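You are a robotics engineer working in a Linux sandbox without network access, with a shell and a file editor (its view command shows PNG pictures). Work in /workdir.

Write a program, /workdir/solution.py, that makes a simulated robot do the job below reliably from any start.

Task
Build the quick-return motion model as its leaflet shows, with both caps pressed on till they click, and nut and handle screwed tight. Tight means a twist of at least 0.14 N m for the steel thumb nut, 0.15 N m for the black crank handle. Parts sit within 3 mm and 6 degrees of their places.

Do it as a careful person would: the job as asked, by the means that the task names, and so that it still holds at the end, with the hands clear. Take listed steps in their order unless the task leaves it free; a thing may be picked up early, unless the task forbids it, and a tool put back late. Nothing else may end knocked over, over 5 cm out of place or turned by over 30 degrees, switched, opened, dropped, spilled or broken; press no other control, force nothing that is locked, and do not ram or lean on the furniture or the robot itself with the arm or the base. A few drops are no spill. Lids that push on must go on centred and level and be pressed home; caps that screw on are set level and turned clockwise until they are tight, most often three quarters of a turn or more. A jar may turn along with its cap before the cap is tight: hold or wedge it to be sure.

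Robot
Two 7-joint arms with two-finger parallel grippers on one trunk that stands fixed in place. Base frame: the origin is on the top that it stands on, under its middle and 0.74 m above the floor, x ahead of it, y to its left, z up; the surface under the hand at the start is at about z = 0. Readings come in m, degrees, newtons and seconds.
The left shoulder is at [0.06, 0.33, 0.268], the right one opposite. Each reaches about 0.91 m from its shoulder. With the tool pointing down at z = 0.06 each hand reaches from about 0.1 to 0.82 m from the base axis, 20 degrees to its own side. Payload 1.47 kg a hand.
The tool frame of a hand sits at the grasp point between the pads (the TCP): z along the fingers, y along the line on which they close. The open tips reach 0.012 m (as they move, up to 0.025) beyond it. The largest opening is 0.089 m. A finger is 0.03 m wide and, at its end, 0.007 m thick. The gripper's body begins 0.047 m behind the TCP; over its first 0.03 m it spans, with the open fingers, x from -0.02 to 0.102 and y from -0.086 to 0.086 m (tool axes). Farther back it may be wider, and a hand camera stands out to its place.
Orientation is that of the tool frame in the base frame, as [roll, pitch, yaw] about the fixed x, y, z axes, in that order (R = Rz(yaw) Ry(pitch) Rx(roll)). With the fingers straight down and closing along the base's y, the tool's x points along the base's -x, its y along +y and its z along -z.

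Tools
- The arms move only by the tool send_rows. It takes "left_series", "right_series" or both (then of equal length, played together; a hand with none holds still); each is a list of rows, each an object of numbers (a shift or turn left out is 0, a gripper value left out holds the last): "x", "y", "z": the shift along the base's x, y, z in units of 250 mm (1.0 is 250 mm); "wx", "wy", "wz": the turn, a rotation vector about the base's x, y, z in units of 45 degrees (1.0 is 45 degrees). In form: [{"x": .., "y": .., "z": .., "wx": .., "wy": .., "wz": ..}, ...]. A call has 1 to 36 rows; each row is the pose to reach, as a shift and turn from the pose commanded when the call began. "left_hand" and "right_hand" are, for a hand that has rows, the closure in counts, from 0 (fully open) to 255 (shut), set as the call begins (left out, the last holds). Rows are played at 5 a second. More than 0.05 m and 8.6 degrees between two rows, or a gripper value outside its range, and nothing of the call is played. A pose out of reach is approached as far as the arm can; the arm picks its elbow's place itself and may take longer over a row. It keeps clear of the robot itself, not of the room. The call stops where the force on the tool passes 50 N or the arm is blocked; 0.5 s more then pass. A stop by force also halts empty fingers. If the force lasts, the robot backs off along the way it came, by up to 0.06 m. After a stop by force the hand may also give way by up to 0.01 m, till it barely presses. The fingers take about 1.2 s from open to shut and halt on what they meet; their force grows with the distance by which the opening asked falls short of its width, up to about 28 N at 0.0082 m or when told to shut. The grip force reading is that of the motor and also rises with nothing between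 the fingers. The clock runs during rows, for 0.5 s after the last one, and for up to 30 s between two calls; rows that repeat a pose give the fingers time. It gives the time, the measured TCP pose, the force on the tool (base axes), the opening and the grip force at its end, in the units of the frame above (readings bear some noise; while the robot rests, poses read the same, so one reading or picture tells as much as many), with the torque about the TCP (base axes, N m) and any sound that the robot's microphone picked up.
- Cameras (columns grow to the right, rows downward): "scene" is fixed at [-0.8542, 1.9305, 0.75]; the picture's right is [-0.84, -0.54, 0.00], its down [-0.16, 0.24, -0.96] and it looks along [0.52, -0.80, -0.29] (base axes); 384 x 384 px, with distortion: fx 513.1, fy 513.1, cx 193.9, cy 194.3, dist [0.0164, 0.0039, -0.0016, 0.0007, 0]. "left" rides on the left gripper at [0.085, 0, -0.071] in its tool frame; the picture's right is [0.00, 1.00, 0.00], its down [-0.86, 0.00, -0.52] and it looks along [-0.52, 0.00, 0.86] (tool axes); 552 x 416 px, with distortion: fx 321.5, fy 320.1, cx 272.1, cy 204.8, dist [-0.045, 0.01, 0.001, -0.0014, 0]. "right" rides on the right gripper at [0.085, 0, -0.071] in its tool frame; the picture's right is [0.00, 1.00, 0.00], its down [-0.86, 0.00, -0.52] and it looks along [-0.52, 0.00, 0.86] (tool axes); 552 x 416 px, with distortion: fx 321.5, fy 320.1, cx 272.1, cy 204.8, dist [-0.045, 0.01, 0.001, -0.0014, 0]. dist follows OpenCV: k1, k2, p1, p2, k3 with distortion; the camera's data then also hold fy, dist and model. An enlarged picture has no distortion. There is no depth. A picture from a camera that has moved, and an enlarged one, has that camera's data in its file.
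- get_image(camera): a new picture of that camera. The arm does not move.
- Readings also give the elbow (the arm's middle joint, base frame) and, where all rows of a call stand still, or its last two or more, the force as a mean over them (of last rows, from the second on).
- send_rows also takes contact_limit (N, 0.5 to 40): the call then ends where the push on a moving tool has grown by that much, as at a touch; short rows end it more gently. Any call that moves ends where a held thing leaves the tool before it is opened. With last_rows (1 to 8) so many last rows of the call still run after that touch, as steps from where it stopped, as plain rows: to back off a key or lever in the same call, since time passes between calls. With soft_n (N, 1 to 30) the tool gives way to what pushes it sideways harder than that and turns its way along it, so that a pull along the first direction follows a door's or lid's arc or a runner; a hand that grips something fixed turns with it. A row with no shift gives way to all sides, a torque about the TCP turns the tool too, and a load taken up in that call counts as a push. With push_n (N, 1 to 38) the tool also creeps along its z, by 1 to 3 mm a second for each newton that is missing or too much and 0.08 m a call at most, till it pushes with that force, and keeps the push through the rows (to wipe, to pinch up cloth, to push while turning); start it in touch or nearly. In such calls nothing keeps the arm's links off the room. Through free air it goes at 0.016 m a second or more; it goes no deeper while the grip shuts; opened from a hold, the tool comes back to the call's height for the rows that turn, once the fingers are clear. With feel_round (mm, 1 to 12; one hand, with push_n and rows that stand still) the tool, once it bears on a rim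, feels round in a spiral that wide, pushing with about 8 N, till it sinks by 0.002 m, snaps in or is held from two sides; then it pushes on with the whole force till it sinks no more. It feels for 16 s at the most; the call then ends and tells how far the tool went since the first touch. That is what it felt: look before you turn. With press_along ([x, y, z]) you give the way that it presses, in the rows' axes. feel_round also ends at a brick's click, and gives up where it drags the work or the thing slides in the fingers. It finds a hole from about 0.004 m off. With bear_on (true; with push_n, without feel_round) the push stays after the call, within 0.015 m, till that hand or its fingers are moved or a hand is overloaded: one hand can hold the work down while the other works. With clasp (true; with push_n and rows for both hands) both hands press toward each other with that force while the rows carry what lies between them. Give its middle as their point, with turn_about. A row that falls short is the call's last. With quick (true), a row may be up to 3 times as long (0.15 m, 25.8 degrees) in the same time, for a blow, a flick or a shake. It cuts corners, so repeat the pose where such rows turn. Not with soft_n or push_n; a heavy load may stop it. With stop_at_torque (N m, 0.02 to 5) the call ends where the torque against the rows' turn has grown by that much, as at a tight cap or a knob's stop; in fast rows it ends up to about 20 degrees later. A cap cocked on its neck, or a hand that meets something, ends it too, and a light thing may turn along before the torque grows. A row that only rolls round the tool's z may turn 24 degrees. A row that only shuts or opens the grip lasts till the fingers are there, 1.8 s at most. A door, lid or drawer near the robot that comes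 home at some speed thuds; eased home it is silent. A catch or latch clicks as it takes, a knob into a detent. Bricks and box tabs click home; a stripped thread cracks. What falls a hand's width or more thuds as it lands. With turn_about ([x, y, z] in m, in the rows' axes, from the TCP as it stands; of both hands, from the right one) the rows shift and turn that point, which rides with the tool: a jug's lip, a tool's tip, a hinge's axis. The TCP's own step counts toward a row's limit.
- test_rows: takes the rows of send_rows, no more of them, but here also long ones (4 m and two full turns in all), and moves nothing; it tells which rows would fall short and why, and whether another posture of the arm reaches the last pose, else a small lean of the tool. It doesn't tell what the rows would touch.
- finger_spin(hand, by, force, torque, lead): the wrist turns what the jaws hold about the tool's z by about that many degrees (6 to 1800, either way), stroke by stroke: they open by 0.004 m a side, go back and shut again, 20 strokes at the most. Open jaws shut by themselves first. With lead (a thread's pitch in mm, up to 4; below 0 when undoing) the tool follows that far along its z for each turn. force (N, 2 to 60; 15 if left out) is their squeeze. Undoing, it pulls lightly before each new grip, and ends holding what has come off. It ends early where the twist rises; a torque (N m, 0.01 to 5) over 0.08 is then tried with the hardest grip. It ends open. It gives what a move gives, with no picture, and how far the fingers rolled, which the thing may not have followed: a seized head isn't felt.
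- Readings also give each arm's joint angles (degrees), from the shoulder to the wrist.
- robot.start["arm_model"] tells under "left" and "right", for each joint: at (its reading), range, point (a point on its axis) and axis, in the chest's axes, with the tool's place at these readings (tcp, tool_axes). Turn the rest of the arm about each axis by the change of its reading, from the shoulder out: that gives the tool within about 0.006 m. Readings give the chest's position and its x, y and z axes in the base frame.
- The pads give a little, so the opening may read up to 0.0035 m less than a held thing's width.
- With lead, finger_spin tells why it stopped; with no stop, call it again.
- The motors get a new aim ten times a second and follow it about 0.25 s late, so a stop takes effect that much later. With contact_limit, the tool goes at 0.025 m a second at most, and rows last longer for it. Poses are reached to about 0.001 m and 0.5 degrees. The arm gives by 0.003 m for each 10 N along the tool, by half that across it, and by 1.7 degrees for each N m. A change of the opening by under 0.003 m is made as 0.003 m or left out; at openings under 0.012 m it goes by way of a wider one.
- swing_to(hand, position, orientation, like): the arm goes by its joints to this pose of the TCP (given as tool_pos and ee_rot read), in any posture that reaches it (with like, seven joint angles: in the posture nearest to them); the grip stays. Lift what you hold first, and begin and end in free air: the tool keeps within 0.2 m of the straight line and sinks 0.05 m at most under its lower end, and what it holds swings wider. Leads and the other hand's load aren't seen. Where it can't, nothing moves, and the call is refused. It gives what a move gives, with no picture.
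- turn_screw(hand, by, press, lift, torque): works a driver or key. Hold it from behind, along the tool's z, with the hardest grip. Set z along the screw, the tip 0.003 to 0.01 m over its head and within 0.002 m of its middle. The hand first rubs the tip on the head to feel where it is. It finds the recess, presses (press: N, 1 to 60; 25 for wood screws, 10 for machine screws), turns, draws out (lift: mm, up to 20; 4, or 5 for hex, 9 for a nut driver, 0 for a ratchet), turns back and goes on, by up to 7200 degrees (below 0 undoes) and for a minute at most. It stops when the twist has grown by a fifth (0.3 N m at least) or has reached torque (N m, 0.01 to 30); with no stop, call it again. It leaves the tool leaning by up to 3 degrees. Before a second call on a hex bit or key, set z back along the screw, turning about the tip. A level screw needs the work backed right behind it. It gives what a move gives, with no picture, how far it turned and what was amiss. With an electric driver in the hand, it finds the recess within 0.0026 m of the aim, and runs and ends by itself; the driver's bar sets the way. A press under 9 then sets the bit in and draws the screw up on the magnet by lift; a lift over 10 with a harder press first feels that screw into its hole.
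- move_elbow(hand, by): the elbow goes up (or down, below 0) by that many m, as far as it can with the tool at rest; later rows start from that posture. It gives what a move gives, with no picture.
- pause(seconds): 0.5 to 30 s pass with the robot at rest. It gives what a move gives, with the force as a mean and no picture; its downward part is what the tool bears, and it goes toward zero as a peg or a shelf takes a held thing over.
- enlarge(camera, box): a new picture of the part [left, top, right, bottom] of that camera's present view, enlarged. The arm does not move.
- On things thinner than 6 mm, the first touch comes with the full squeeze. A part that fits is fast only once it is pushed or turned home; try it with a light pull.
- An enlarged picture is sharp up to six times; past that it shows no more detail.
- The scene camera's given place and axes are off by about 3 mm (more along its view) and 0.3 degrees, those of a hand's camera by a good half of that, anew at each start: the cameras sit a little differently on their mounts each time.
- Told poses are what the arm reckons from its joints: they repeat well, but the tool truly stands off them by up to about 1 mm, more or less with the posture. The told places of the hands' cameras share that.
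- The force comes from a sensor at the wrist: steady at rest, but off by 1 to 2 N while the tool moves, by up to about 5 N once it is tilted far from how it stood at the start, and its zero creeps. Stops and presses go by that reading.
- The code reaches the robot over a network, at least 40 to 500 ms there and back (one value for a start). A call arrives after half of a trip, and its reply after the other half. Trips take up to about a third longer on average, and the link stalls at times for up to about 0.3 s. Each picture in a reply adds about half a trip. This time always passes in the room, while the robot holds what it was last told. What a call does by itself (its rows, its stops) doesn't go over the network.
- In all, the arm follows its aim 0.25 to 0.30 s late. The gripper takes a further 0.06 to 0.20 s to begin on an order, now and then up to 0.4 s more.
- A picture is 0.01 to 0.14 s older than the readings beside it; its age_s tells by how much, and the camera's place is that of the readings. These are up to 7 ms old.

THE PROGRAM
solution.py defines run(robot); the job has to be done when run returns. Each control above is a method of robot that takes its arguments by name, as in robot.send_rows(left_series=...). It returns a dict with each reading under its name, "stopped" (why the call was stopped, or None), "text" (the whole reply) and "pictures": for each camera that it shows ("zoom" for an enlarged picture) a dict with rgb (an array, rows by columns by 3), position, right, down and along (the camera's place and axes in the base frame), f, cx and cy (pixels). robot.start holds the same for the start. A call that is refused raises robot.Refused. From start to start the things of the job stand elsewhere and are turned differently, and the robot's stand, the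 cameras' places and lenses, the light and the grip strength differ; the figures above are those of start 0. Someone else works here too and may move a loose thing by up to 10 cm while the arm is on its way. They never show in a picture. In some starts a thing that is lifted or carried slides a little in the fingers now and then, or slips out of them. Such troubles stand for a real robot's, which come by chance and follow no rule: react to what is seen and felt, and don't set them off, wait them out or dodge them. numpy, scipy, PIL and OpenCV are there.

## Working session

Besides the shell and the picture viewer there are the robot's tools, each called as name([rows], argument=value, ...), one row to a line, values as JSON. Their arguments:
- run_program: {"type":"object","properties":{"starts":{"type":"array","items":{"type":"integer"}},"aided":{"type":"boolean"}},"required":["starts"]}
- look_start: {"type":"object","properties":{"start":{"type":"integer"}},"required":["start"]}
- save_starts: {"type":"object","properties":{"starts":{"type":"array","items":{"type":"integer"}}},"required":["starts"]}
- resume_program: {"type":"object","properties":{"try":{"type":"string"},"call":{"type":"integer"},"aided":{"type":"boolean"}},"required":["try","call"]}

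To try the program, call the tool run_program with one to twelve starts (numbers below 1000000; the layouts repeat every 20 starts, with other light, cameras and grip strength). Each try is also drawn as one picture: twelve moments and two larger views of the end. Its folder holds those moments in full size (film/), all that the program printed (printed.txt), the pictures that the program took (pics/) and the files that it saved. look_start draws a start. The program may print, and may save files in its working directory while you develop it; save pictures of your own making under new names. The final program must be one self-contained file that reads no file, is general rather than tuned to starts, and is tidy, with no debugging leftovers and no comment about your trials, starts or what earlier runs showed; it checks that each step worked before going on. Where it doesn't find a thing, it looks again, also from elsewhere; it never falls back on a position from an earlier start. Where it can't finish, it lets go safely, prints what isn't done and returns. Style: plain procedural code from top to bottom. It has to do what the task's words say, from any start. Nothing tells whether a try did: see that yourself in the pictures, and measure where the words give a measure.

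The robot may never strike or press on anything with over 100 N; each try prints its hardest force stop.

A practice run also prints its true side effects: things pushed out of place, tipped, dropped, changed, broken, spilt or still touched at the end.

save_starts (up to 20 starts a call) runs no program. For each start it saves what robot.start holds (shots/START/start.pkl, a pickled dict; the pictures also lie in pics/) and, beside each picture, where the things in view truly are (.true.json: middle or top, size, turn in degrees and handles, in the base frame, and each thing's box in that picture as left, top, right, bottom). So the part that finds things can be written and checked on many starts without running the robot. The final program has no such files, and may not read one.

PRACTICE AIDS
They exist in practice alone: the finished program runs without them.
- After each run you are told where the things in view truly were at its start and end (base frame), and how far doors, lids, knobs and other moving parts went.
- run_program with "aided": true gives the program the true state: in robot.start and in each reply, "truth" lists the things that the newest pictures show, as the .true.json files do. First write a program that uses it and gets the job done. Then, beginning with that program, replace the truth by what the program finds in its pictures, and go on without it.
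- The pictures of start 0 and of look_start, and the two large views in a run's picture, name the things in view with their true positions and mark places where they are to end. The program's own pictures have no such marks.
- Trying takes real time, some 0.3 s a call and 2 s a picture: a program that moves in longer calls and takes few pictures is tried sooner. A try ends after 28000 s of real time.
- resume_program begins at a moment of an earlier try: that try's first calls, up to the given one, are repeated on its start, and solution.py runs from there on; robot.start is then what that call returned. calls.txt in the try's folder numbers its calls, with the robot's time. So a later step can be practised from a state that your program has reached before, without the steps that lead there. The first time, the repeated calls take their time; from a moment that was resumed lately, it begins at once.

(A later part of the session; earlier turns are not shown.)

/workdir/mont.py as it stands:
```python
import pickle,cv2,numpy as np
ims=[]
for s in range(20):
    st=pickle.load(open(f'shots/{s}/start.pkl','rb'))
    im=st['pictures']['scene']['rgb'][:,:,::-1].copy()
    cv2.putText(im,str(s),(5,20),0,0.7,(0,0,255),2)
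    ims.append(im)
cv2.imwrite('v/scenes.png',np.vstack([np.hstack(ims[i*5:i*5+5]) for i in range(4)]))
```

run_program(starts=[190,191,194,199,200,201,205,208])

```text
start 190: the program ran to its end; ended at 1318 s after 629 calls; force stops 1, the hardest at 50 N; side effects: none; picture: runs/074_start190/film.png
truly, at the start (base frame, m): motion board middle [0.245, -0.111, 0.028], turned 0.0 degrees; blue crank wheel middle [0.228, 0.209, 0.027], turned -38.0 degrees; yellow slotted arm middle [0.514, 0.269, 0.022], turned -3.0 degrees; brass slide block middle [0.528, 0.216, 0.01], turned -85.0 degrees; guide rail middle [0.495, -0.481, 0.015], turned -90.0 degrees; black link middle [0.271, -0.533, 0.021], turned 0.0 degrees; curved red arrow middle [0.512, -0.399, 0.014], turned -15.0 degrees; double red arrow middle [0.369, -0.403, 0.014], turned -96.0 degrees; black crank handle middle [0.295, 0.106, 0.019], turned -46.0 degrees; motion model leaflet middle [0.626, -0.14, 0.133], turned -90.0 degrees; parts board middle [0.356, 0.175, 0.014], turned -90.0 degrees; parts board middle [0.356, -0.455, 0.009], turned -90.0 degrees
truly, at the end (base frame, m): motion board middle [0.245, -0.112, 0.028], turned 1.0 degrees; blue crank wheel middle [0.215, -0.08, 0.038], turned 0.0 degrees; orange timing pin middle [0.215, -0.113, 0.026], turned 32.0 degrees; yellow slotted arm middle [0.215, -0.058, 0.049], turned 13.0 degrees; brass slide block middle [0.215, -0.058, 0.042], turned -166.0 degrees; guide rail middle [0.31, -0.147, 0.023], turned -179.0 degrees; guide rail middle [0.349, -0.147, 0.023], turned 1.0 degrees; green ram middle [0.329, -0.109, 0.038], turned 1.0 degrees; black link middle [0.322, -0.072, 0.048], turned 101.0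 degrees; curved red arrow middle [0.212, -0.137, 0.022], turned 1.0 degrees; double red arrow middle [0.382, -0.147, 0.022], turned 1.0 degrees; white push cap middle [0.329, -0.109, 0.058], turned -122.0 degrees; white push cap middle [0.315, -0.035, 0.058], turned 69.0 degrees; steel thumb nut middle [0.115, -0.081, 0.051], turned -120.0 degrees; black crank handle middle [0.215, -0.058, 0.058], turned -82.0 degrees; parts board middle [0.356, -0.455, 0.009], turned -90.0 degrees
The model is built: both caps clicked, and the nut and the handle are tight.

start 191: the program ran to its end; ended at 1229 s after 665 calls; force stops 0; side effects: none; picture: runs/074_start191/film.png
truly, at the start (base frame, m): motion board middle [0.302, -0.085, 0.028], turned -92.0 degrees; blue crank wheel middle [0.243, 0.17, 0.027], turned -85.0 degrees; orange timing pin middle [0.458, 0.182, 0.026], turned 171.0 degrees; yellow slotted arm middle [0.247, 0.285, 0.02], turned 16.0 degrees; brass slide block middle [0.5, 0.252, 0.01], turned -131.0 degrees; guide rail middle [0.207, -0.434, 0.015], turned -39.0 degrees; green ram middle [0.406, -0.263, 0.016], turned 117.0 degrees; black link middle [0.232, -0.527, 0.021], turned 5.0 degrees; curved red arrow middle [0.321, -0.409, 0.014], turned 55.0 degrees; double red arrow middle [0.416, -0.522, 0.014], turned 21.0 degrees; white push cap middle [0.349, 0.186, 0.015], turned 68.0 degrees; white push cap middle [0.24, 0.256, 0.015], turned 58.0 degrees; steel thumb nut middle [0.238, 0.362, 0.015], turned -121.0 degrees; black crank handle middle [0.344, 0.384, 0.015], turned -176.0 degrees; parts board middle [0.311, -0.442, 0.009], turned -85.0 degrees; motion model leaflet middle [0.61, -0.137, 0.133],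 turned -85.0 degrees
truly, at the end (base frame, m): motion board middle [0.302, -0.085, 0.028], turned -92.0 degrees; blue crank wheel middle [0.335, -0.056, 0.038], turned -93.0 degrees; orange timing pin middle [0.302, -0.055, 0.026], turned -171.0 degrees; yellow slotted arm middle [0.358, -0.056, 0.048], turned -80.0 degrees; brass slide block middle [0.358, -0.057, 0.042], turned -78.0 degrees; guide rail middle [0.264, -0.147, 0.023], turned -92.0 degrees; guide rail middle [0.262, -0.187, 0.023], turned -92.0 degrees; green ram middle [0.302, -0.169, 0.038], turned 87.0 degrees; black link middle [0.339, -0.163, 0.048], turned 9.0 degrees; curved red arrow middle [0.279, -0.051, 0.022], turned -92.0 degrees; double red arrow middle [0.261, -0.219, 0.022], turned 88.0 degrees; white push cap middle [0.376, -0.157, 0.058], turned 36.0 degrees; white push cap middle [0.302, -0.169, 0.058], turned 11.0 degrees; steel thumb nut middle [0.339, 0.044, 0.051], turned -139.0 degrees; black crank handle middle [0.357, -0.057, 0.058], turned 32.0 degrees; parts board middle [0.33, 0.24, 0.014], turned -85.0 degrees
The model is built: both caps clicked, and the nut and the handle are tight.

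start 194: the program ran to its end; ended at 1394 s after 759 calls; force stops 0; side effects: none; picture: runs/074_start194/film.png
truly, at the start (base frame, m): motion board middle [0.311, -0.04, 0.028], turned -90.0 degrees; blue crank wheel middle [0.188, 0.192, 0.026], turned 39.0 degrees; orange timing pin middle [0.386, 0.227, 0.026], turned 20.0 degrees; yellow slotted arm middle [0.315, 0.365, 0.027], turned 22.0 degrees; brass slide block middle [0.305, 0.187, 0.013], turned -130.0 degrees; guide rail middle [0.318, -0.23, 0.015], turned 92.0 degrees; green ram middle [0.405, -0.306, 0.03], turned 179.0 degrees; black link middle [0.271, -0.433, 0.021], turned 0.0 degrees; curved red arrow middle [0.512, -0.357, 0.014], turned -71.0 degrees; double red arrow middle [0.392, -0.422, 0.014], turned 140.0 degrees; white push cap middle [0.322, 0.288, 0.015], turned 93.0 degrees; white push cap middle [0.339, 0.248, 0.015], turned 111.0 degrees; steel thumb nut middle [0.523, 0.341, 0.01], turned -103.0 degrees; black crank handle middle [0.46, 0.135, 0.015], turned 71.0 degrees; parts board middle [0.356, 0.275, 0.014], turned -90.0 degrees; motion model leaflet middle [0.63, -0.055, 0.133], turned -91.0 degrees
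truly, at the end (base frame, m): motion board middle [0.311, -0.04, 0.028], turned -90.0 degrees; blue crank wheel middle [0.343, -0.01, 0.038], turned -91.0 degrees; orange timing pin middle [0.31, -0.01, 0.026], turned 10.0 degrees; yellow slotted arm middle [0.365, -0.01, 0.048], turned -78.0 degrees; brass slide block middle [0.365, -0.011, 0.042], turned -169.0 degrees; guide rail middle [0.275, -0.144, 0.023], turned 90.0 degrees; guide rail middle [0.275, -0.104, 0.023], turned 90.0 degrees; green ram middle [0.313, -0.125, 0.038], turned -90.0 degrees; black link middle [0.35, -0.117, 0.048], turned 11.0 degrees; curved red arrow middle [0.286, -0.007, 0.022], turned -90.0 degrees; double red arrow middle [0.275, -0.176, 0.022], turned 90.0 degrees; white push cap middle [0.313, -0.125, 0.058], turned 47.0 degrees; white push cap middle [0.386, -0.11, 0.058], turned 83.0 degrees; steel thumb nut middle [0.343, 0.09, 0.051], turned -119.0 degrees; black crank handle middle [0.365, -0.011, 0.058], turned 104.0 degrees; parts board middle [0.356, -0.355, 0.009], turned -90.0 degrees
The model is built: both caps clicked, and the nut and the handle are tight.

start 199: the program ran to its end; ended at 1105 s after 637 calls; force stops 0; side effects: none; picture: runs/074_start199/film.png
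truly, at the start (base frame, m): motion board middle [0.287, -0.146, 0.028], turned -92.0 degrees; blue crank wheel middle [0.193, 0.136, 0.027], turned 46.0 degrees; orange timing pin middle [0.363, 0.063, 0.026], turned 147.0 degrees; yellow slotted arm middle [0.321, 0.322, 0.02], turned 108.0 degrees; brass slide block middle [0.352, 0.119, 0.013], turned 1.0 degrees; guide rail middle [0.487, -0.555, 0.015], turned 177.0 degrees; guide rail middle [0.312, -0.381, 0.015], turned 90.0 degrees; green ram middle [0.297, -0.425, 0.03], turned -109.0 degrees; black link middle [0.271, -0.533, 0.021], turned 0.0 degrees; curved red arrow middle [0.473, -0.43, 0.014], turned 43.0 degrees; double red arrow middle [0.194, -0.444, 0.014], turned 159.0 degrees; white push cap middle [0.409, 0.15, 0.015], turned 109.0 degrees; white push cap middle [0.302, 0.174, 0.015], turned 92.0 degrees; steel thumb nut middle [0.456, 0.118, 0.015], turned 107.0 degrees; black crank handle middle [0.436, 0.251, 0.019], turned -61.0 degrees; motion model leaflet middle [0.626, -0.14, 0.133], turned -90.0 degrees
truly, at the end (base frame, m): motion board middle [0.286, -0.145, 0.028], turned -91.0 degrees; blue crank wheel middle [0.319, -0.117, 0.038], turned -91.0 degrees; orange timing pin middle [0.286, -0.116, 0.026], turned 100.0 degrees; yellow slotted arm middle [0.342, -0.117, 0.048], turned -79.0 degrees; brass slide block middle [0.341, -0.117, 0.042], turned -78.0 degrees; guide rail middle [0.248, -0.248, 0.023], turned -91.0 degrees; guide rail middle [0.249, -0.209, 0.023], turned 89.0 degrees; green ram middle [0.287, -0.23, 0.038], turned -92.0 degrees; black link middle [0.324, -0.224, 0.048], turned 10.0 degrees; curved red arrow middle [0.262, -0.112, 0.022], turned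 -91.0 degrees; double red arrow middle [0.247, -0.28, 0.022], turned -92.0 degrees; white push cap middle [0.361, -0.217, 0.058], turned 74.0 degrees; white push cap middle [0.287, -0.23, 0.058], turned 61.0 degrees; steel thumb nut middle [0.322, -0.016, 0.051], turned 78.0 degrees; black crank handle middle [0.341, -0.117, 0.058], turned -178.0 degrees; parts board middle [0.356, -0.455, 0.009], turned -90.0 degrees
The model is built: both caps clicked, and the nut and the handle are tight.

start 200: the program ran to its end; ended at 1327 s after 680 calls; force stops 0; side effects: none; picture: runs/074_start200/film.png
truly, at the start (base frame, m): motion board middle [0.297, 0.051, 0.028], turned -91.0 degrees; blue crank wheel middle [0.306, 0.329, 0.027], turned -14.0 degrees; orange timing pin middle [0.239, 0.41, 0.026], turned 116.0 degrees; yellow slotted arm middle [0.41, 0.437, 0.025], turned 11.0 degrees; brass slide block middle [0.298, 0.51, 0.01], turned 171.0 degrees; guide rail middle [0.331, -0.186, 0.015], turned -112.0 degrees; guide rail middle [0.459, -0.256, 0.015], turned 125.0 degrees; green ram middle [0.216, -0.174, 0.03], turned -95.0 degrees; black link middle [0.227, -0.348, 0.021], turned -7.0 degrees; curved red arrow middle [0.427, -0.394, 0.014], turned 91.0 degrees; double red arrow middle [0.334, -0.34, 0.014], turned -43.0 degrees; white push cap middle [0.422, 0.23, 0.008], turned -5.0 degrees; white push cap middle [0.319, 0.569, 0.007], turned -173.0 degrees; steel thumb nut middle [0.454, 0.275, 0.015], turned 52.0 degrees; black crank handle middle [0.434, 0.329, 0.019], turned -110.0 degrees; parts board middle [0.34, 0.372, 0.014], turned -91.0 degrees
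truly, at the end (base frame, m): motion board middle [0.296, 0.051, 0.028], turned -90.0 degrees; blue crank wheel middle [0.329, 0.081, 0.038], turned -90.0 degrees; orange timing pin middle [0.296, 0.081, 0.026], turned 79.0 degrees; yellow slotted arm middle [0.351, 0.081, 0.048], turned -78.0 degrees; brass slide block middle [0.351, 0.081, 0.042], turned 14.0 degrees; guide rail middle [0.26, -0.013, 0.023], turned 90.0 degrees; guide rail middle [0.259, -0.052, 0.023], turned 89.0 degrees; green ram middle [0.299, -0.034, 0.038], turned -91.0 degrees; black link middle [0.336, -0.026, 0.048], turned 11.0 degrees; curved red arrow middle [0.272, 0.084, 0.022], turned -90.0 degrees; double red arrow middle [0.259, -0.084, 0.022], turned -90.0 degrees; white push cap middle [0.372, -0.019, 0.058], turned 167.0 degrees; white push cap middle [0.299, -0.034, 0.058], turned 83.0 degrees; steel thumb nut middle [0.329, 0.181, 0.051], turned 26.0 degrees; black crank handle middle [0.351, 0.081, 0.058], turned -162.0 degrees; parts board middle [0.34, 0.372, 0.014], turned -91.0 degrees
The model is built: both caps clicked, and the nut and the handle are tight.

start 201: the program ran to its end; ended at 1980 s after 887 calls; force stops 0; side effects: none; picture: runs/074_start201/film.png
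truly, at the start (base frame, m): motion board middle [0.281, 0.054, 0.028], turned -87.0 degrees; blue crank wheel middle [0.206, 0.369, 0.027], turned -8.0 degrees; orange timing pin middle [0.359, 0.287, 0.026], turned -138.0 degrees; yellow slotted arm middle [0.457, 0.438, 0.02], turned -28.0 degrees; guide rail middle [0.343, -0.209, 0.015], turned 11.0 degrees; guide rail middle [0.487, -0.374, 0.006], turned -93.0 degrees; green ram middle [0.474, -0.254, 0.03], turned -89.0 degrees; black link middle [0.225, -0.346, 0.021], turned -4.0 degrees; curved red arrow middle [0.257, -0.189, 0.014], turned -135.0 degrees; double red arrow middle [0.345, -0.362, 0.014], turned -173.0 degrees; white push cap middle [0.478, 0.394, 0.015], turned 178.0 degrees; steel thumb nut middle [0.428, 0.36, 0.015], turned 112.0 degrees; black crank handle middle [0.333, 0.384, 0.019], turned 106.0 degrees; motion model leaflet middle [0.624, 0.04, 0.133], turned -90.0 degrees; parts board middle [0.323, 0.41, 0.014], turned -81.0 degrees; parts board middle [0.315, -0.274, 0.009], turned -94.0 degrees
truly, at the end (base frame, m): motion board middle [0.281, 0.054, 0.028], turned -87.0 degrees; blue crank wheel middle [0.312, 0.085, 0.038], turned -88.0 degrees; orange timing pin middle [0.279, 0.084, 0.026], turned -158.0 degrees; yellow slotted arm middle [0.334, 0.087, 0.049], turned -75.0 degrees; guide rail middle [0.249, -0.012, 0.023], turned -87.0 degrees; guide rail middle [0.251, -0.052, 0.023], turned -87.0 degrees; green ram middle [0.289, -0.03, 0.038], turned -87.0 degrees; black link middle [0.325, -0.021, 0.048], turned 14.0 degrees; curved red arrow middle [0.255, 0.085, 0.022], turned -87.0 degrees; double red arrow middle [0.253, -0.084, 0.022], turned -87.0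 degrees; white push cap middle [0.289, -0.03, 0.058], turned 7.0 degrees; white push cap middle [0.361, -0.012, 0.058], turned 129.0 degrees; steel thumb nut middle [0.306, 0.185, 0.051], turned 60.0 degrees; black crank handle middle [0.334, 0.086, 0.058], turned 51.0 degrees; parts board middle [0.323, 0.41, 0.014], turned -81.0 degrees; parts board middle [0.315, -0.274, 0.009], turned -94.0 degrees
The model is built: both caps clicked, and the nut and the handle are tight.

start 205: the program ran to its end; ended at 1207 s after 693 calls; force stops 0; side effects: none; picture: runs/074_start205/film.png
truly, at the start (base frame, m): motion board middle [0.271, -0.044, 0.028], turned -89.0 degrees; blue crank wheel middle [0.282, 0.282, 0.027], turned -91.0 degrees; orange timing pin middle [0.513, 0.258, 0.026], turned -29.0 degrees; yellow slotted arm middle [0.269, 0.392, 0.025], turned 13.0 degrees; brass slide block middle [0.194, 0.253, 0.011], turned -42.0 degrees; guide rail middle [0.33, -0.29, 0.015], turned 157.0 degrees; guide rail middle [0.318, -0.395, 0.015], turned -94.0 degrees; green ram middle [0.437, -0.481, 0.03], turned -71.0 degrees; black link middle [0.235, -0.437, 0.021], turned -1.0 degrees; curved red arrow middle [0.208, -0.269, 0.014], turned -153.0 degrees; double red arrow middle [0.491, -0.351, 0.012], turned -148.0 degrees; white push cap middle [0.541, 0.316, 0.007], turned -179.0 degrees; white push cap middle [0.287, 0.152, 0.007], turned 6.0 degrees; steel thumb nut middle [0.375, 0.277, 0.015], turned 91.0 degrees; black crank handle middle [0.467, 0.359, 0.019], turned -98.0 degrees; motion model leaflet middle [0.619, -0.073, 0.133], turned -90.0 degrees
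truly, at the end (base frame, m): motion board middle [0.27, -0.044, 0.028], turned -89.0 degrees; blue crank wheel middle [0.302, -0.014, 0.038], turned -89.0 degrees; orange timing pin middle [0.269, -0.014, 0.026], turned -32.0 degrees; yellow slotted arm middle [0.324, -0.013, 0.048], turned -76.0 degrees; brass slide block middle [0.324, -0.013, 0.042], turned 104.0 degrees; guide rail middle [0.237, -0.148, 0.023], turned 91.0 degrees; guide rail middle [0.236, -0.109, 0.023], turned -89.0 degrees; green ram middle [0.276, -0.128, 0.038], turned -89.0 degrees; black link middle [0.312, -0.12, 0.048], turned 13.0 degrees; curved red arrow middle [0.245, -0.012, 0.022], turned -89.0 degrees; double red arrow middle [0.237, -0.181, 0.022], turned -89.0 degrees; white push cap middle [0.276, -0.128, 0.058], turned 102.0 degrees; white push cap middle [0.348, -0.112, 0.058], turned -24.0 degrees; steel thumb nut middle [0.3, 0.087, 0.051], turned 51.0 degrees; black crank handle middle [0.324, -0.013, 0.058], turned -166.0 degrees; parts board middle [0.356, 0.319, 0.014], turned -88.0 degrees
The model is built: both caps clicked, and the nut and the handle are tight.

start 208: the program ran to its end; ended at 1911 s after 957 calls; force stops 0; side effects: none; picture: runs/074_start208/film.png
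truly, at the start (base frame, m): motion board middle [0.254, -0.035, 0.028], turned -178.0 degrees; blue crank wheel middle [0.291, 0.273, 0.027], turned 97.0 degrees; orange timing pin middle [0.278, 0.196, 0.026], turned 25.0 degrees; yellow slotted arm middle [0.356, 0.363, 0.03], turned 0.0 degrees; brass slide block middle [0.459, 0.415, 0.009], turned -155.0 degrees; guide rail middle [0.268, -0.254, 0.015], turned -91.0 degrees; guide rail middle [0.187, -0.341, 0.015], turned -33.0 degrees; green ram middle [0.472, -0.475, 0.03], turned 32.0 degrees; black link middle [0.251, -0.432, 0.021], turned -1.0 degrees; curved red arrow middle [0.438, -0.272, 0.014], turned -133.0 degrees; double red arrow middle [0.362, -0.399, 0.014], turned -91.0 degrees; white push cap middle [0.505, 0.334, 0.015], turned -172.0 degrees; white push cap middle [0.167, 0.206, 0.007], turned -71.0 degrees; steel thumb nut middle [0.236, 0.162, 0.015], turned -43.0 degrees; black crank handle middle [0.453, 0.278, 0.019], turned -33.0 degrees; motion model leaflet middle [0.627, -0.036, 0.133], turned -90.0 degrees
truly, at the end (base frame, m): motion board middle [0.254, -0.035, 0.028], turned -178.0 degrees; blue crank wheel middle [0.285, -0.066, 0.038], turned -179.0 degrees; orange timing pin middle [0.284, -0.033, 0.026], turned -11.0 degrees; yellow slotted arm middle [0.286, -0.088, 0.049], turned -166.0 degrees; brass slide block middle [0.285, -0.088, 0.042], turned -166.0 degrees; guide rail middle [0.189, -0.002, 0.023], turned -178.0 degrees; guide rail middle [0.149, -0.004, 0.023], turned -178.0 degrees; green ram middle [0.171, -0.041, 0.038], turned -178.0 degrees; black link middle [0.179, -0.077, 0.048], turned 103.0 degrees; curved red arrow middle [0.286, -0.009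, 0.022], turned -178.0 degrees; double red arrow middle [0.117, -0.005, 0.022], turned 2.0 degrees; white push cap middle [0.187, -0.114, 0.058], turned 177.0 degrees; white push cap middle [0.171, -0.041, 0.058], turned -13.0 degrees; steel thumb nut middle [0.385, -0.062, 0.051], turned -67.0 degrees; black crank handle middle [0.285, -0.088, 0.058], turned -120.0 degrees; parts board middle [0.338, -0.355, 0.009], turned -91.0 degrees
The model is built: both caps clicked, and the nut and the handle are tight.
```

```bash
cd /workdir; ls; wc -l solution.py; cmp solution.py bak/solution_final_c.py && echo same; ls runs | tail -12; ls runs/074_start190; grep -n -i "stop" runs/074_start190/calls.txt | head -40
```

```text
__pycache__
bak
data
dev
mont.py
pics
runs
shots
solution.py
src
start0
tab.py
v
2745 solution.py
same
071_start189
071_start192
072_start189
073_start189
074_start190
074_start191
074_start194
074_start199
074_start200
074_start201
074_start205
074_start208
calls.txt
film
film.png
pics
printed.txt
solution.py
```

```bash
cd /workdir; cat runs/074_start190/printed.txt | head -80; cat dev/mont.py
```

```text
The model is built: both caps clicked, and the nut and the handle are tight.
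import sys,glob,cv2,numpy as np
run,a,b=sys.argv[1],int(sys.argv[2]),int(sys.argv[3]); step=int(sys.argv[4]) if len(sys.argv)>4 else 1
fs=sorted(glob.glob(f'/workdir/runs/{run}/pics/*_zoom.png'),key=lambda f:int(f.split('/')[-1].split('_')[0]))
calls=[int(l.split()[0]) for l in open(f'/workdir/runs/{run}/calls.txt') if l.split()[3]=='enlarge']
assert len(fs)==len(calls),(len(fs),len(calls))
ims=[]
for c,f in [(c,f) for c,f in zip(calls,fs) if a<=c<=b][::step]:
    im=cv2.resize(cv2.imread(f),(230,173),interpolation=cv2.INTER_AREA); cv2.putText(im,str(c),(3,16),0,0.55,(0,255,255),2); ims.append(im)
W=7
while len(ims)%W: ims.append(ims[0]*0)
cv2.imwrite('/workdir/v/a.png',np.vstack([np.hstack(ims[i:i+W]) for i in range(0,len(ims),W)])); print(len(ims))
```

```bash
cd /workdir; head -30 runs/074_start190/calls.txt | cut -c1-220; wc -l runs/074_start190/calls.txt; awk '{print $4}' runs/074_start190/calls.txt | sort | uniq -c
```

```text
1 4.0 s swing_to
2 5.9 s swing_to
3 6.3 s enlarge
4 6.8 s enlarge
5 7.4 s enlarge
6 7.9 s enlarge
7 8.4 s enlarge
8 9.0 s enlarge
9 14.1 s swing_to
10 14.4 s enlarge
11 14.9 s enlarge
12 15.5 s enlarge
13 16.1 s enlarge
14 16.6 s enlarge
15 17.1 s enlarge
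16 20.1 s swing_to
17 20.4 s enlarge
18 21.0 s enlarge
19 21.5 s enlarge
20 22.1 s enlarge
21 22.6 s enlarge
22 23.1 s enlarge
23 26.4 s swing_to
24 28.6 s swing_to
25 29.0 s enlarge
26 29.5 s enlarge
27 30.1 s enlarge
28 30.6 s enlarge
29 31.1 s enlarge
30 31.7 s enlarge
627 runs/074_start190/calls.txt
    234 enlarge
      6 finger_spin
    202 send_rows
    185 swing_to
```

run_program(starts=[209,212,213,215,216,217])

```text
start 209: the program ran to its end; ended at 1353 s after 642 calls; force stops 0; side effects: none; picture: runs/075_start209/film.png
truly, at the start (base frame, m): motion board middle [0.311, -0.19, 0.028], turned -90.0 degrees; blue crank wheel middle [0.191, 0.096, 0.027], turned 121.0 degrees; orange timing pin middle [0.404, 0.033, 0.026], turned 38.0 degrees; yellow slotted arm middle [0.38, 0.188, 0.02], turned -71.0 degrees; brass slide block middle [0.406, -0.004, 0.013], turned -75.0 degrees; guide rail middle [0.387, -0.641, 0.014], turned 162.0 degrees; guide rail middle [0.356, -0.401, 0.015], turned 63.0 degrees; green ram middle [0.298, -0.629, 0.03], turned 136.0 degrees; black link middle [0.271, -0.583, 0.021], turned 0.0 degrees; curved red arrow middle [0.408, -0.508, 0.014], turned 39.0 degrees; double red arrow middle [0.497, -0.588, 0.014], turned 13.0 degrees; white push cap middle [0.497, 0.054, 0.015], turned -131.0 degrees; white push cap middle [0.475, 0.206, 0.015], turned 60.0 degrees; steel thumb nut middle [0.383, 0.069, 0.015], turned 15.0 degrees; black crank handle middle [0.515, 0.151, 0.019], turned 178.0 degrees; motion model leaflet middle [0.628, -0.202, 0.133], turned -90.0 degrees
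truly, at the end (base frame, m): motion board middle [0.31, -0.19, 0.028], turned -90.0 degrees; blue crank wheel middle [0.343, -0.16, 0.038], turned -90.0 degrees; orange timing pin middle [0.31, -0.16, 0.026], turned 14.0 degrees; yellow slotted arm middle [0.365, -0.159, 0.048], turned -77.0 degrees; brass slide block middle [0.365, -0.16, 0.042], turned -165.0 degrees; guide rail middle [0.275, -0.294, 0.023], turned -90.0 degrees; guide rail middle [0.275, -0.254, 0.023], turned 90.0 degrees; green ram middle [0.314, -0.274, 0.038], turned -90.0 degrees; black link middle [0.351, -0.267, 0.048], turned 11.0 degrees; curved red arrow middle [0.286, -0.157, 0.022], turned -90.0 degrees; double red arrow middle [0.275, -0.326, 0.022], turned 90.0 degrees; white push cap middle [0.388, -0.259, 0.058], turned -159.0 degrees; white push cap middle [0.314, -0.274, 0.058], turned 9.0 degrees; steel thumb nut middle [0.342, -0.06, 0.051], turned -41.0 degrees; black crank handle middle [0.365, -0.16, 0.058], turned 124.0 degrees; motion model leaflet middle [0.628, -0.202, 0.133], turned -90.0 degrees
The model is built: both caps clicked, and the nut and the handle are tight.

start 212: the program ran to its end; ended at 1378 s after 705 calls; force stops 0; side effects: none; picture: runs/075_start212/film.png
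truly, at the start (base frame, m): motion board middle [0.321, 0.157, 0.028], turned -90.0 degrees; blue crank wheel middle [0.187, 0.447, 0.027], turned -133.0 degrees; orange timing pin middle [0.257, 0.535, 0.026], turned 159.0 degrees; yellow slotted arm middle [0.219, 0.587, 0.025], turned 176.0 degrees; brass slide block middle [0.482, 0.467, 0.013], turned 153.0 degrees; guide rail middle [0.192, -0.172, 0.015], turned -2.0 degrees; guide rail middle [0.338, -0.325, 0.013], turned -114.0 degrees; green ram middle [0.393, -0.237, 0.03], turned -50.0 degrees; black link middle [0.263, -0.265, 0.021], turned 3.0 degrees; curved red arrow middle [0.287, -0.178, 0.014], turned -54.0 degrees; double red arrow middle [0.238, -0.073, 0.014], turned 94.0 degrees; white push cap middle [0.467, 0.58, 0.015], turned -134.0 degrees; white push cap middle [0.443, 0.436, 0.015], turned -25.0 degrees; steel thumb nut middle [0.403, 0.568, 0.015], turned 125.0 degrees; black crank handle middle [0.372, 0.475, 0.019], turned 164.0 degrees; parts board middle [0.333, 0.522, 0.014], turned -91.0 degrees
truly, at the end (base frame, m): motion board middle [0.321, 0.158, 0.028], turned -90.0 degrees; blue crank wheel middle [0.353, 0.188, 0.038], turned -90.0 degrees; orange timing pin middle [0.32, 0.188, 0.026], turned 103.0 degrees; yellow slotted arm middle [0.375, 0.188, 0.048], turned -78.0 degrees; brass slide block middle [0.375, 0.188, 0.042], turned 103.0 degrees; guide rail middle [0.286, 0.093, 0.023], turned 91.0 degrees; guide rail middle [0.286, 0.054, 0.023], turned -90.0 degrees; green ram middle [0.324, 0.073, 0.038], turned -90.0 degrees; black link middle [0.36, 0.08, 0.048], turned 12.0 degrees; curved red arrow middle [0.296, 0.19, 0.022], turned -89.0 degrees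; double red arrow middle [0.286, 0.021, 0.022], turned 90.0 degrees; white push cap middle [0.397, 0.088, 0.058], turned 155.0 degrees; white push cap middle [0.324, 0.073, 0.058], turned -84.0 degrees; steel thumb nut middle [0.352, 0.288, 0.051], turned 33.0 degrees; black crank handle middle [0.375, 0.188, 0.058], turned 96.0 degrees; motion model leaflet middle [0.629, 0.204, 0.133], turned -90.0 degrees
The model is built: both caps clicked, and the nut and the handle are tight.

start 213: the program ran to its end; ended at 1168 s after 581 calls; force stops 0; side effects: none; picture: runs/075_start213/film.png
truly, at the start (base frame, m): motion board middle [0.316, -0.043, 0.028], turned -87.0 degrees; blue crank wheel middle [0.187, 0.204, 0.026], turned -21.0 degrees; orange timing pin middle [0.481, 0.272, 0.026], turned -107.0 degrees; yellow slotted arm middle [0.25, 0.309, 0.02], turned 174.0 degrees; brass slide block middle [0.401, 0.36, 0.013], turned -69.0 degrees; guide rail middle [0.284, -0.255, 0.015], turned -90.0 degrees; guide rail middle [0.353, -0.469, 0.015], turned -85.0 degrees; green ram middle [0.247, -0.313, 0.03], turned -13.0 degrees; black link middle [0.271, -0.433, 0.021], turned 0.0 degrees; curved red arrow middle [0.355, -0.343, 0.014], turned -134.0 degrees; double red arrow middle [0.512, -0.325, 0.014], turned -8.0 degrees; white push cap middle [0.42, 0.181, 0.015], turned -107.0 degrees; white push cap middle [0.255, 0.309, 0.015], turned -102.0 degrees; steel thumb nut middle [0.525, 0.305, 0.009], turned -6.0 degrees; black crank handle middle [0.409, 0.274, 0.019], turned -52.0 degrees; parts board middle [0.356, 0.275, 0.014], turned -90.0 degrees
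truly, at the end (base frame, m): motion board middle [0.316, -0.043, 0.028], turned -87.0 degrees; blue crank wheel middle [0.346, -0.011, 0.038], turned -88.0 degrees; orange timing pin middle [0.313, -0.013, 0.026], turned 173.0 degrees; yellow slotted arm middle [0.368, -0.01, 0.049], turned -75.0 degrees; brass slide block middle [0.369, -0.011, 0.042], turned -163.0 degrees; guide rail middle [0.283, -0.109, 0.023], turned -87.0 degrees; guide rail middle [0.285, -0.148, 0.023], turned -87.0 degrees; green ram middle [0.324, -0.127, 0.038], turned 92.0 degrees; black link middle [0.36, -0.118, 0.048], turned 14.0 degrees; curved red arrow middle [0.289, -0.012, 0.022], turned -87.0 degrees; double red arrow middle [0.287, -0.181, 0.022], turned -87.0 degrees; white push cap middle [0.396, -0.109, 0.058], turned -133.0 degrees; white push cap middle [0.324, -0.127, 0.058], turned -145.0 degrees; steel thumb nut middle [0.341, 0.089, 0.051], turned -57.0 degrees; black crank handle middle [0.368, -0.011, 0.058], turned -91.0 degrees; parts board middle [0.356, -0.355, 0.009], turned -90.0 degrees
The model is built: both caps clicked, and the nut and the handle are tight.

start 215: the program ran to its end; ended at 1117 s after 616 calls; force stops 0; side effects: none; picture: runs/075_start215/film.png
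truly, at the start (base frame, m): motion board middle [0.279, -0.1, 0.028], turned -90.0 degrees; blue crank wheel middle [0.247, 0.252, 0.027], turned 112.0 degrees; orange timing pin middle [0.489, 0.318, 0.026], turned -77.0 degrees; yellow slotted arm middle [0.4, 0.393, 0.02], turned -3.0 degrees; brass slide block middle [0.461, 0.248, 0.013], turned -139.0 degrees; guide rail middle [0.239, -0.396, 0.015], turned 79.0 degrees; guide rail middle [0.396, -0.364, 0.015], turned 4.0 degrees; green ram middle [0.342, -0.36, 0.03], turned 82.0 degrees; black link middle [0.265, -0.486, 0.021], turned 1.0 degrees; curved red arrow middle [0.355, -0.544, 0.012], turned -160.0 degrees; double red arrow middle [0.477, -0.437, 0.014], turned 62.0 degrees; white push cap middle [0.459, 0.173, 0.015], turned -93.0 degrees; white push cap middle [0.336, 0.338, 0.015], turned -116.0 degrees; steel thumb nut middle [0.337, 0.274, 0.015], turned -15.0 degrees; black crank handle middle [0.405, 0.176, 0.019], turned 168.0 degrees; parts board middle [0.349, -0.407, 0.009], turned -89.0 degrees
truly, at the end (base frame, m): motion board middle [0.278, -0.1, 0.028], turned -90.0 degrees; blue crank wheel middle [0.311, -0.07, 0.038], turned -91.0 degrees; orange timing pin middle [0.278, -0.07, 0.026], turned -102.0 degrees; yellow slotted arm middle [0.333, -0.07, 0.048], turned -78.0 degrees; brass slide block middle [0.333, -0.071, 0.042], turned -168.0 degrees; guide rail middle [0.242, -0.164, 0.023], turned 90.0 degrees; guide rail middle [0.242, -0.204, 0.023], turned 90.0 degrees; green ram middle [0.281, -0.184, 0.038], turned 90.0 degrees; black link middle [0.318, -0.177, 0.048], turned 11.0 degrees; curved red arrow middle [0.254, -0.067, 0.022], turned -90.0 degrees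; double red arrow middle [0.242, -0.235, 0.022], turned 90.0 degrees; white push cap middle [0.281, -0.184, 0.058], turned -139.0 degrees; white push cap middle [0.355, -0.17, 0.058], turned 168.0 degrees; steel thumb nut middle [0.311, 0.03, 0.051], turned -52.0 degrees; black crank handle middle [0.333, -0.071, 0.058], turned 125.0 degrees; parts board middle [0.349, 0.273, 0.014], turned -93.0 degrees
The model is built: both caps clicked, and the nut and the handle are tight.

start 216: the program ran to its end; ended at 1637 s after 989 calls; force stops 0; side effects: none; picture: runs/075_start216/film.png
truly, at the start (base frame, m): motion board middle [0.285, -0.088, 0.028], turned -85.0 degrees; blue crank wheel middle [0.264, 0.163, 0.027], turned -90.0 degrees; orange timing pin middle [0.189, 0.112, 0.018], turned 175.0 degrees; yellow slotted arm middle [0.434, 0.255, 0.02], turned 27.0 degrees; brass slide block middle [0.499, 0.165, 0.013], turned -62.0 degrees; guide rail middle [0.284, -0.305, 0.015], turned -90.0 degrees; guide rail middle [0.504, -0.461, 0.015], turned -51.0 degrees; green ram middle [0.368, -0.422, 0.03], turned 141.0 degrees; black link middle [0.271, -0.483, 0.021], turned 0.0 degrees; curved red arrow middle [0.507, -0.366, 0.014], turned 29.0 degrees; double red arrow middle [0.355, -0.541, 0.013], turned 177.0 degrees; white push cap middle [0.479, 0.112, 0.015], turned -47.0 degrees; white push cap middle [0.404, 0.197, 0.015], turned 94.0 degrees; steel thumb nut middle [0.245, 0.259, 0.015], turned 36.0 degrees; black crank handle middle [0.441, 0.366, 0.015], turned 137.0 degrees; parts board middle [0.356, -0.405, 0.009], turned -90.0 degrees
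truly, at the end (base frame, m): motion board middle [0.288, -0.087, 0.028], turned -86.0 degrees; blue crank wheel middle [0.318, -0.054, 0.038], turned -85.0 degrees; orange timing pin middle [0.285, -0.058, 0.026], turned 146.0 degrees; yellow slotted arm middle [0.34, -0.054, 0.049], turned -73.0 degrees; brass slide block middle [0.34, -0.052, 0.042], turned -73.0 degrees; guide rail middle [0.26, -0.193, 0.023], turned -86.0 degrees; guide rail middle [0.257, -0.154, 0.023], turned -86.0 degrees; green ram middle [0.297, -0.171, 0.038], turned 94.0 degrees; black link middle [0.333, -0.161, 0.046], turned 15.0 degrees; curved red arrow middle [0.507, -0.366, 0.014], turned 29.0 degrees; double red arrow middle [0.355, -0.541, 0.013], turned 177.0 degrees; white push cap middle [0.479, 0.112, 0.015], turned -47.0 degrees; white push cap middle [0.541, -0.73, 0.007], turned 73.0 degrees; steel thumb nut middle [0.245, 0.259, 0.015], turned 36.0 degrees; black crank handle middle [0.441, 0.366, 0.015], turned 137.0 degrees; parts board middle [0.356, -0.405, 0.009], turned -90.0 degrees
Not fitted: push cap, push cap, crank handle, thumb nut, double arrow, curved arrow

start 217: the program ran to its end; ended at 1167 s after 614 calls; force stops 0; side effects: none; picture: runs/075_start217/film.png
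truly, at the start (base frame, m): motion board middle [0.293, -0.136, 0.028], turned -91.0 degrees; blue crank wheel middle [0.188, 0.158, 0.027], turned -98.0 degrees; orange timing pin middle [0.378, 0.043, 0.018], turned -12.0 degrees; yellow slotted arm middle [0.307, 0.348, 0.02], turned -14.0 degrees; brass slide block middle [0.248, 0.262, 0.013], turned 48.0 degrees; guide rail middle [0.213, -0.402, 0.015], turned -62.0 degrees; guide rail middle [0.33, -0.474, 0.015], turned 126.0 degrees; green ram middle [0.376, -0.372, 0.03], turned 139.0 degrees; black link middle [0.228, -0.549, 0.021], turned -8.0 degrees; curved red arrow middle [0.462, -0.444, 0.014], turned -4.0 degrees; double red arrow middle [0.411, -0.589, 0.014], turned -6.0 degrees; white push cap middle [0.284, 0.097, 0.015], turned 119.0 degrees; white push cap middle [0.479, 0.275, 0.015], turned 19.0 degrees; steel thumb nut middle [0.428, 0.075, 0.015], turned 4.0 degrees; black crank handle middle [0.277, 0.138, 0.019], turned -170.0 degrees; motion model leaflet middle [0.628, -0.074, 0.133], turned -91.0 degrees
truly, at the end (base frame, m): motion board middle [0.292, -0.136, 0.028], turned -91.0 degrees; blue crank wheel middle [0.324, -0.107, 0.038], turned -91.0 degrees; orange timing pin middle [0.292, -0.106, 0.026], turned -124.0 degrees; yellow slotted arm middle [0.347, -0.107, 0.048], turned -78.0 degrees; brass slide block middle [0.347, -0.107, 0.042], turned 13.0 degrees; guide rail middle [0.254, -0.239, 0.023], turned -91.0 degrees; guide rail middle [0.255, -0.2, 0.023], turned 89.0 degrees; green ram middle [0.294, -0.221, 0.038], turned 89.0 degrees; black link middle [0.331, -0.214, 0.048], turned 11.0 degrees; curved red arrow middle [0.268, -0.103, 0.022], turned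 -91.0 degrees; double red arrow middle [0.254, -0.272, 0.022], turned 89.0 degrees; white push cap middle [0.367, -0.207, 0.058], turned 87.0 degrees; white push cap middle [0.294, -0.221, 0.058], turned -42.0 degrees; steel thumb nut middle [0.326, -0.007, 0.051], turned -23.0 degrees; black crank handle middle [0.346, -0.107, 0.058], turned 167.0 degrees; parts board middle [0.315, 0.217, 0.014], turned -97.0 degrees
The model is built: both caps clicked, and the nut and the handle are tight.
```

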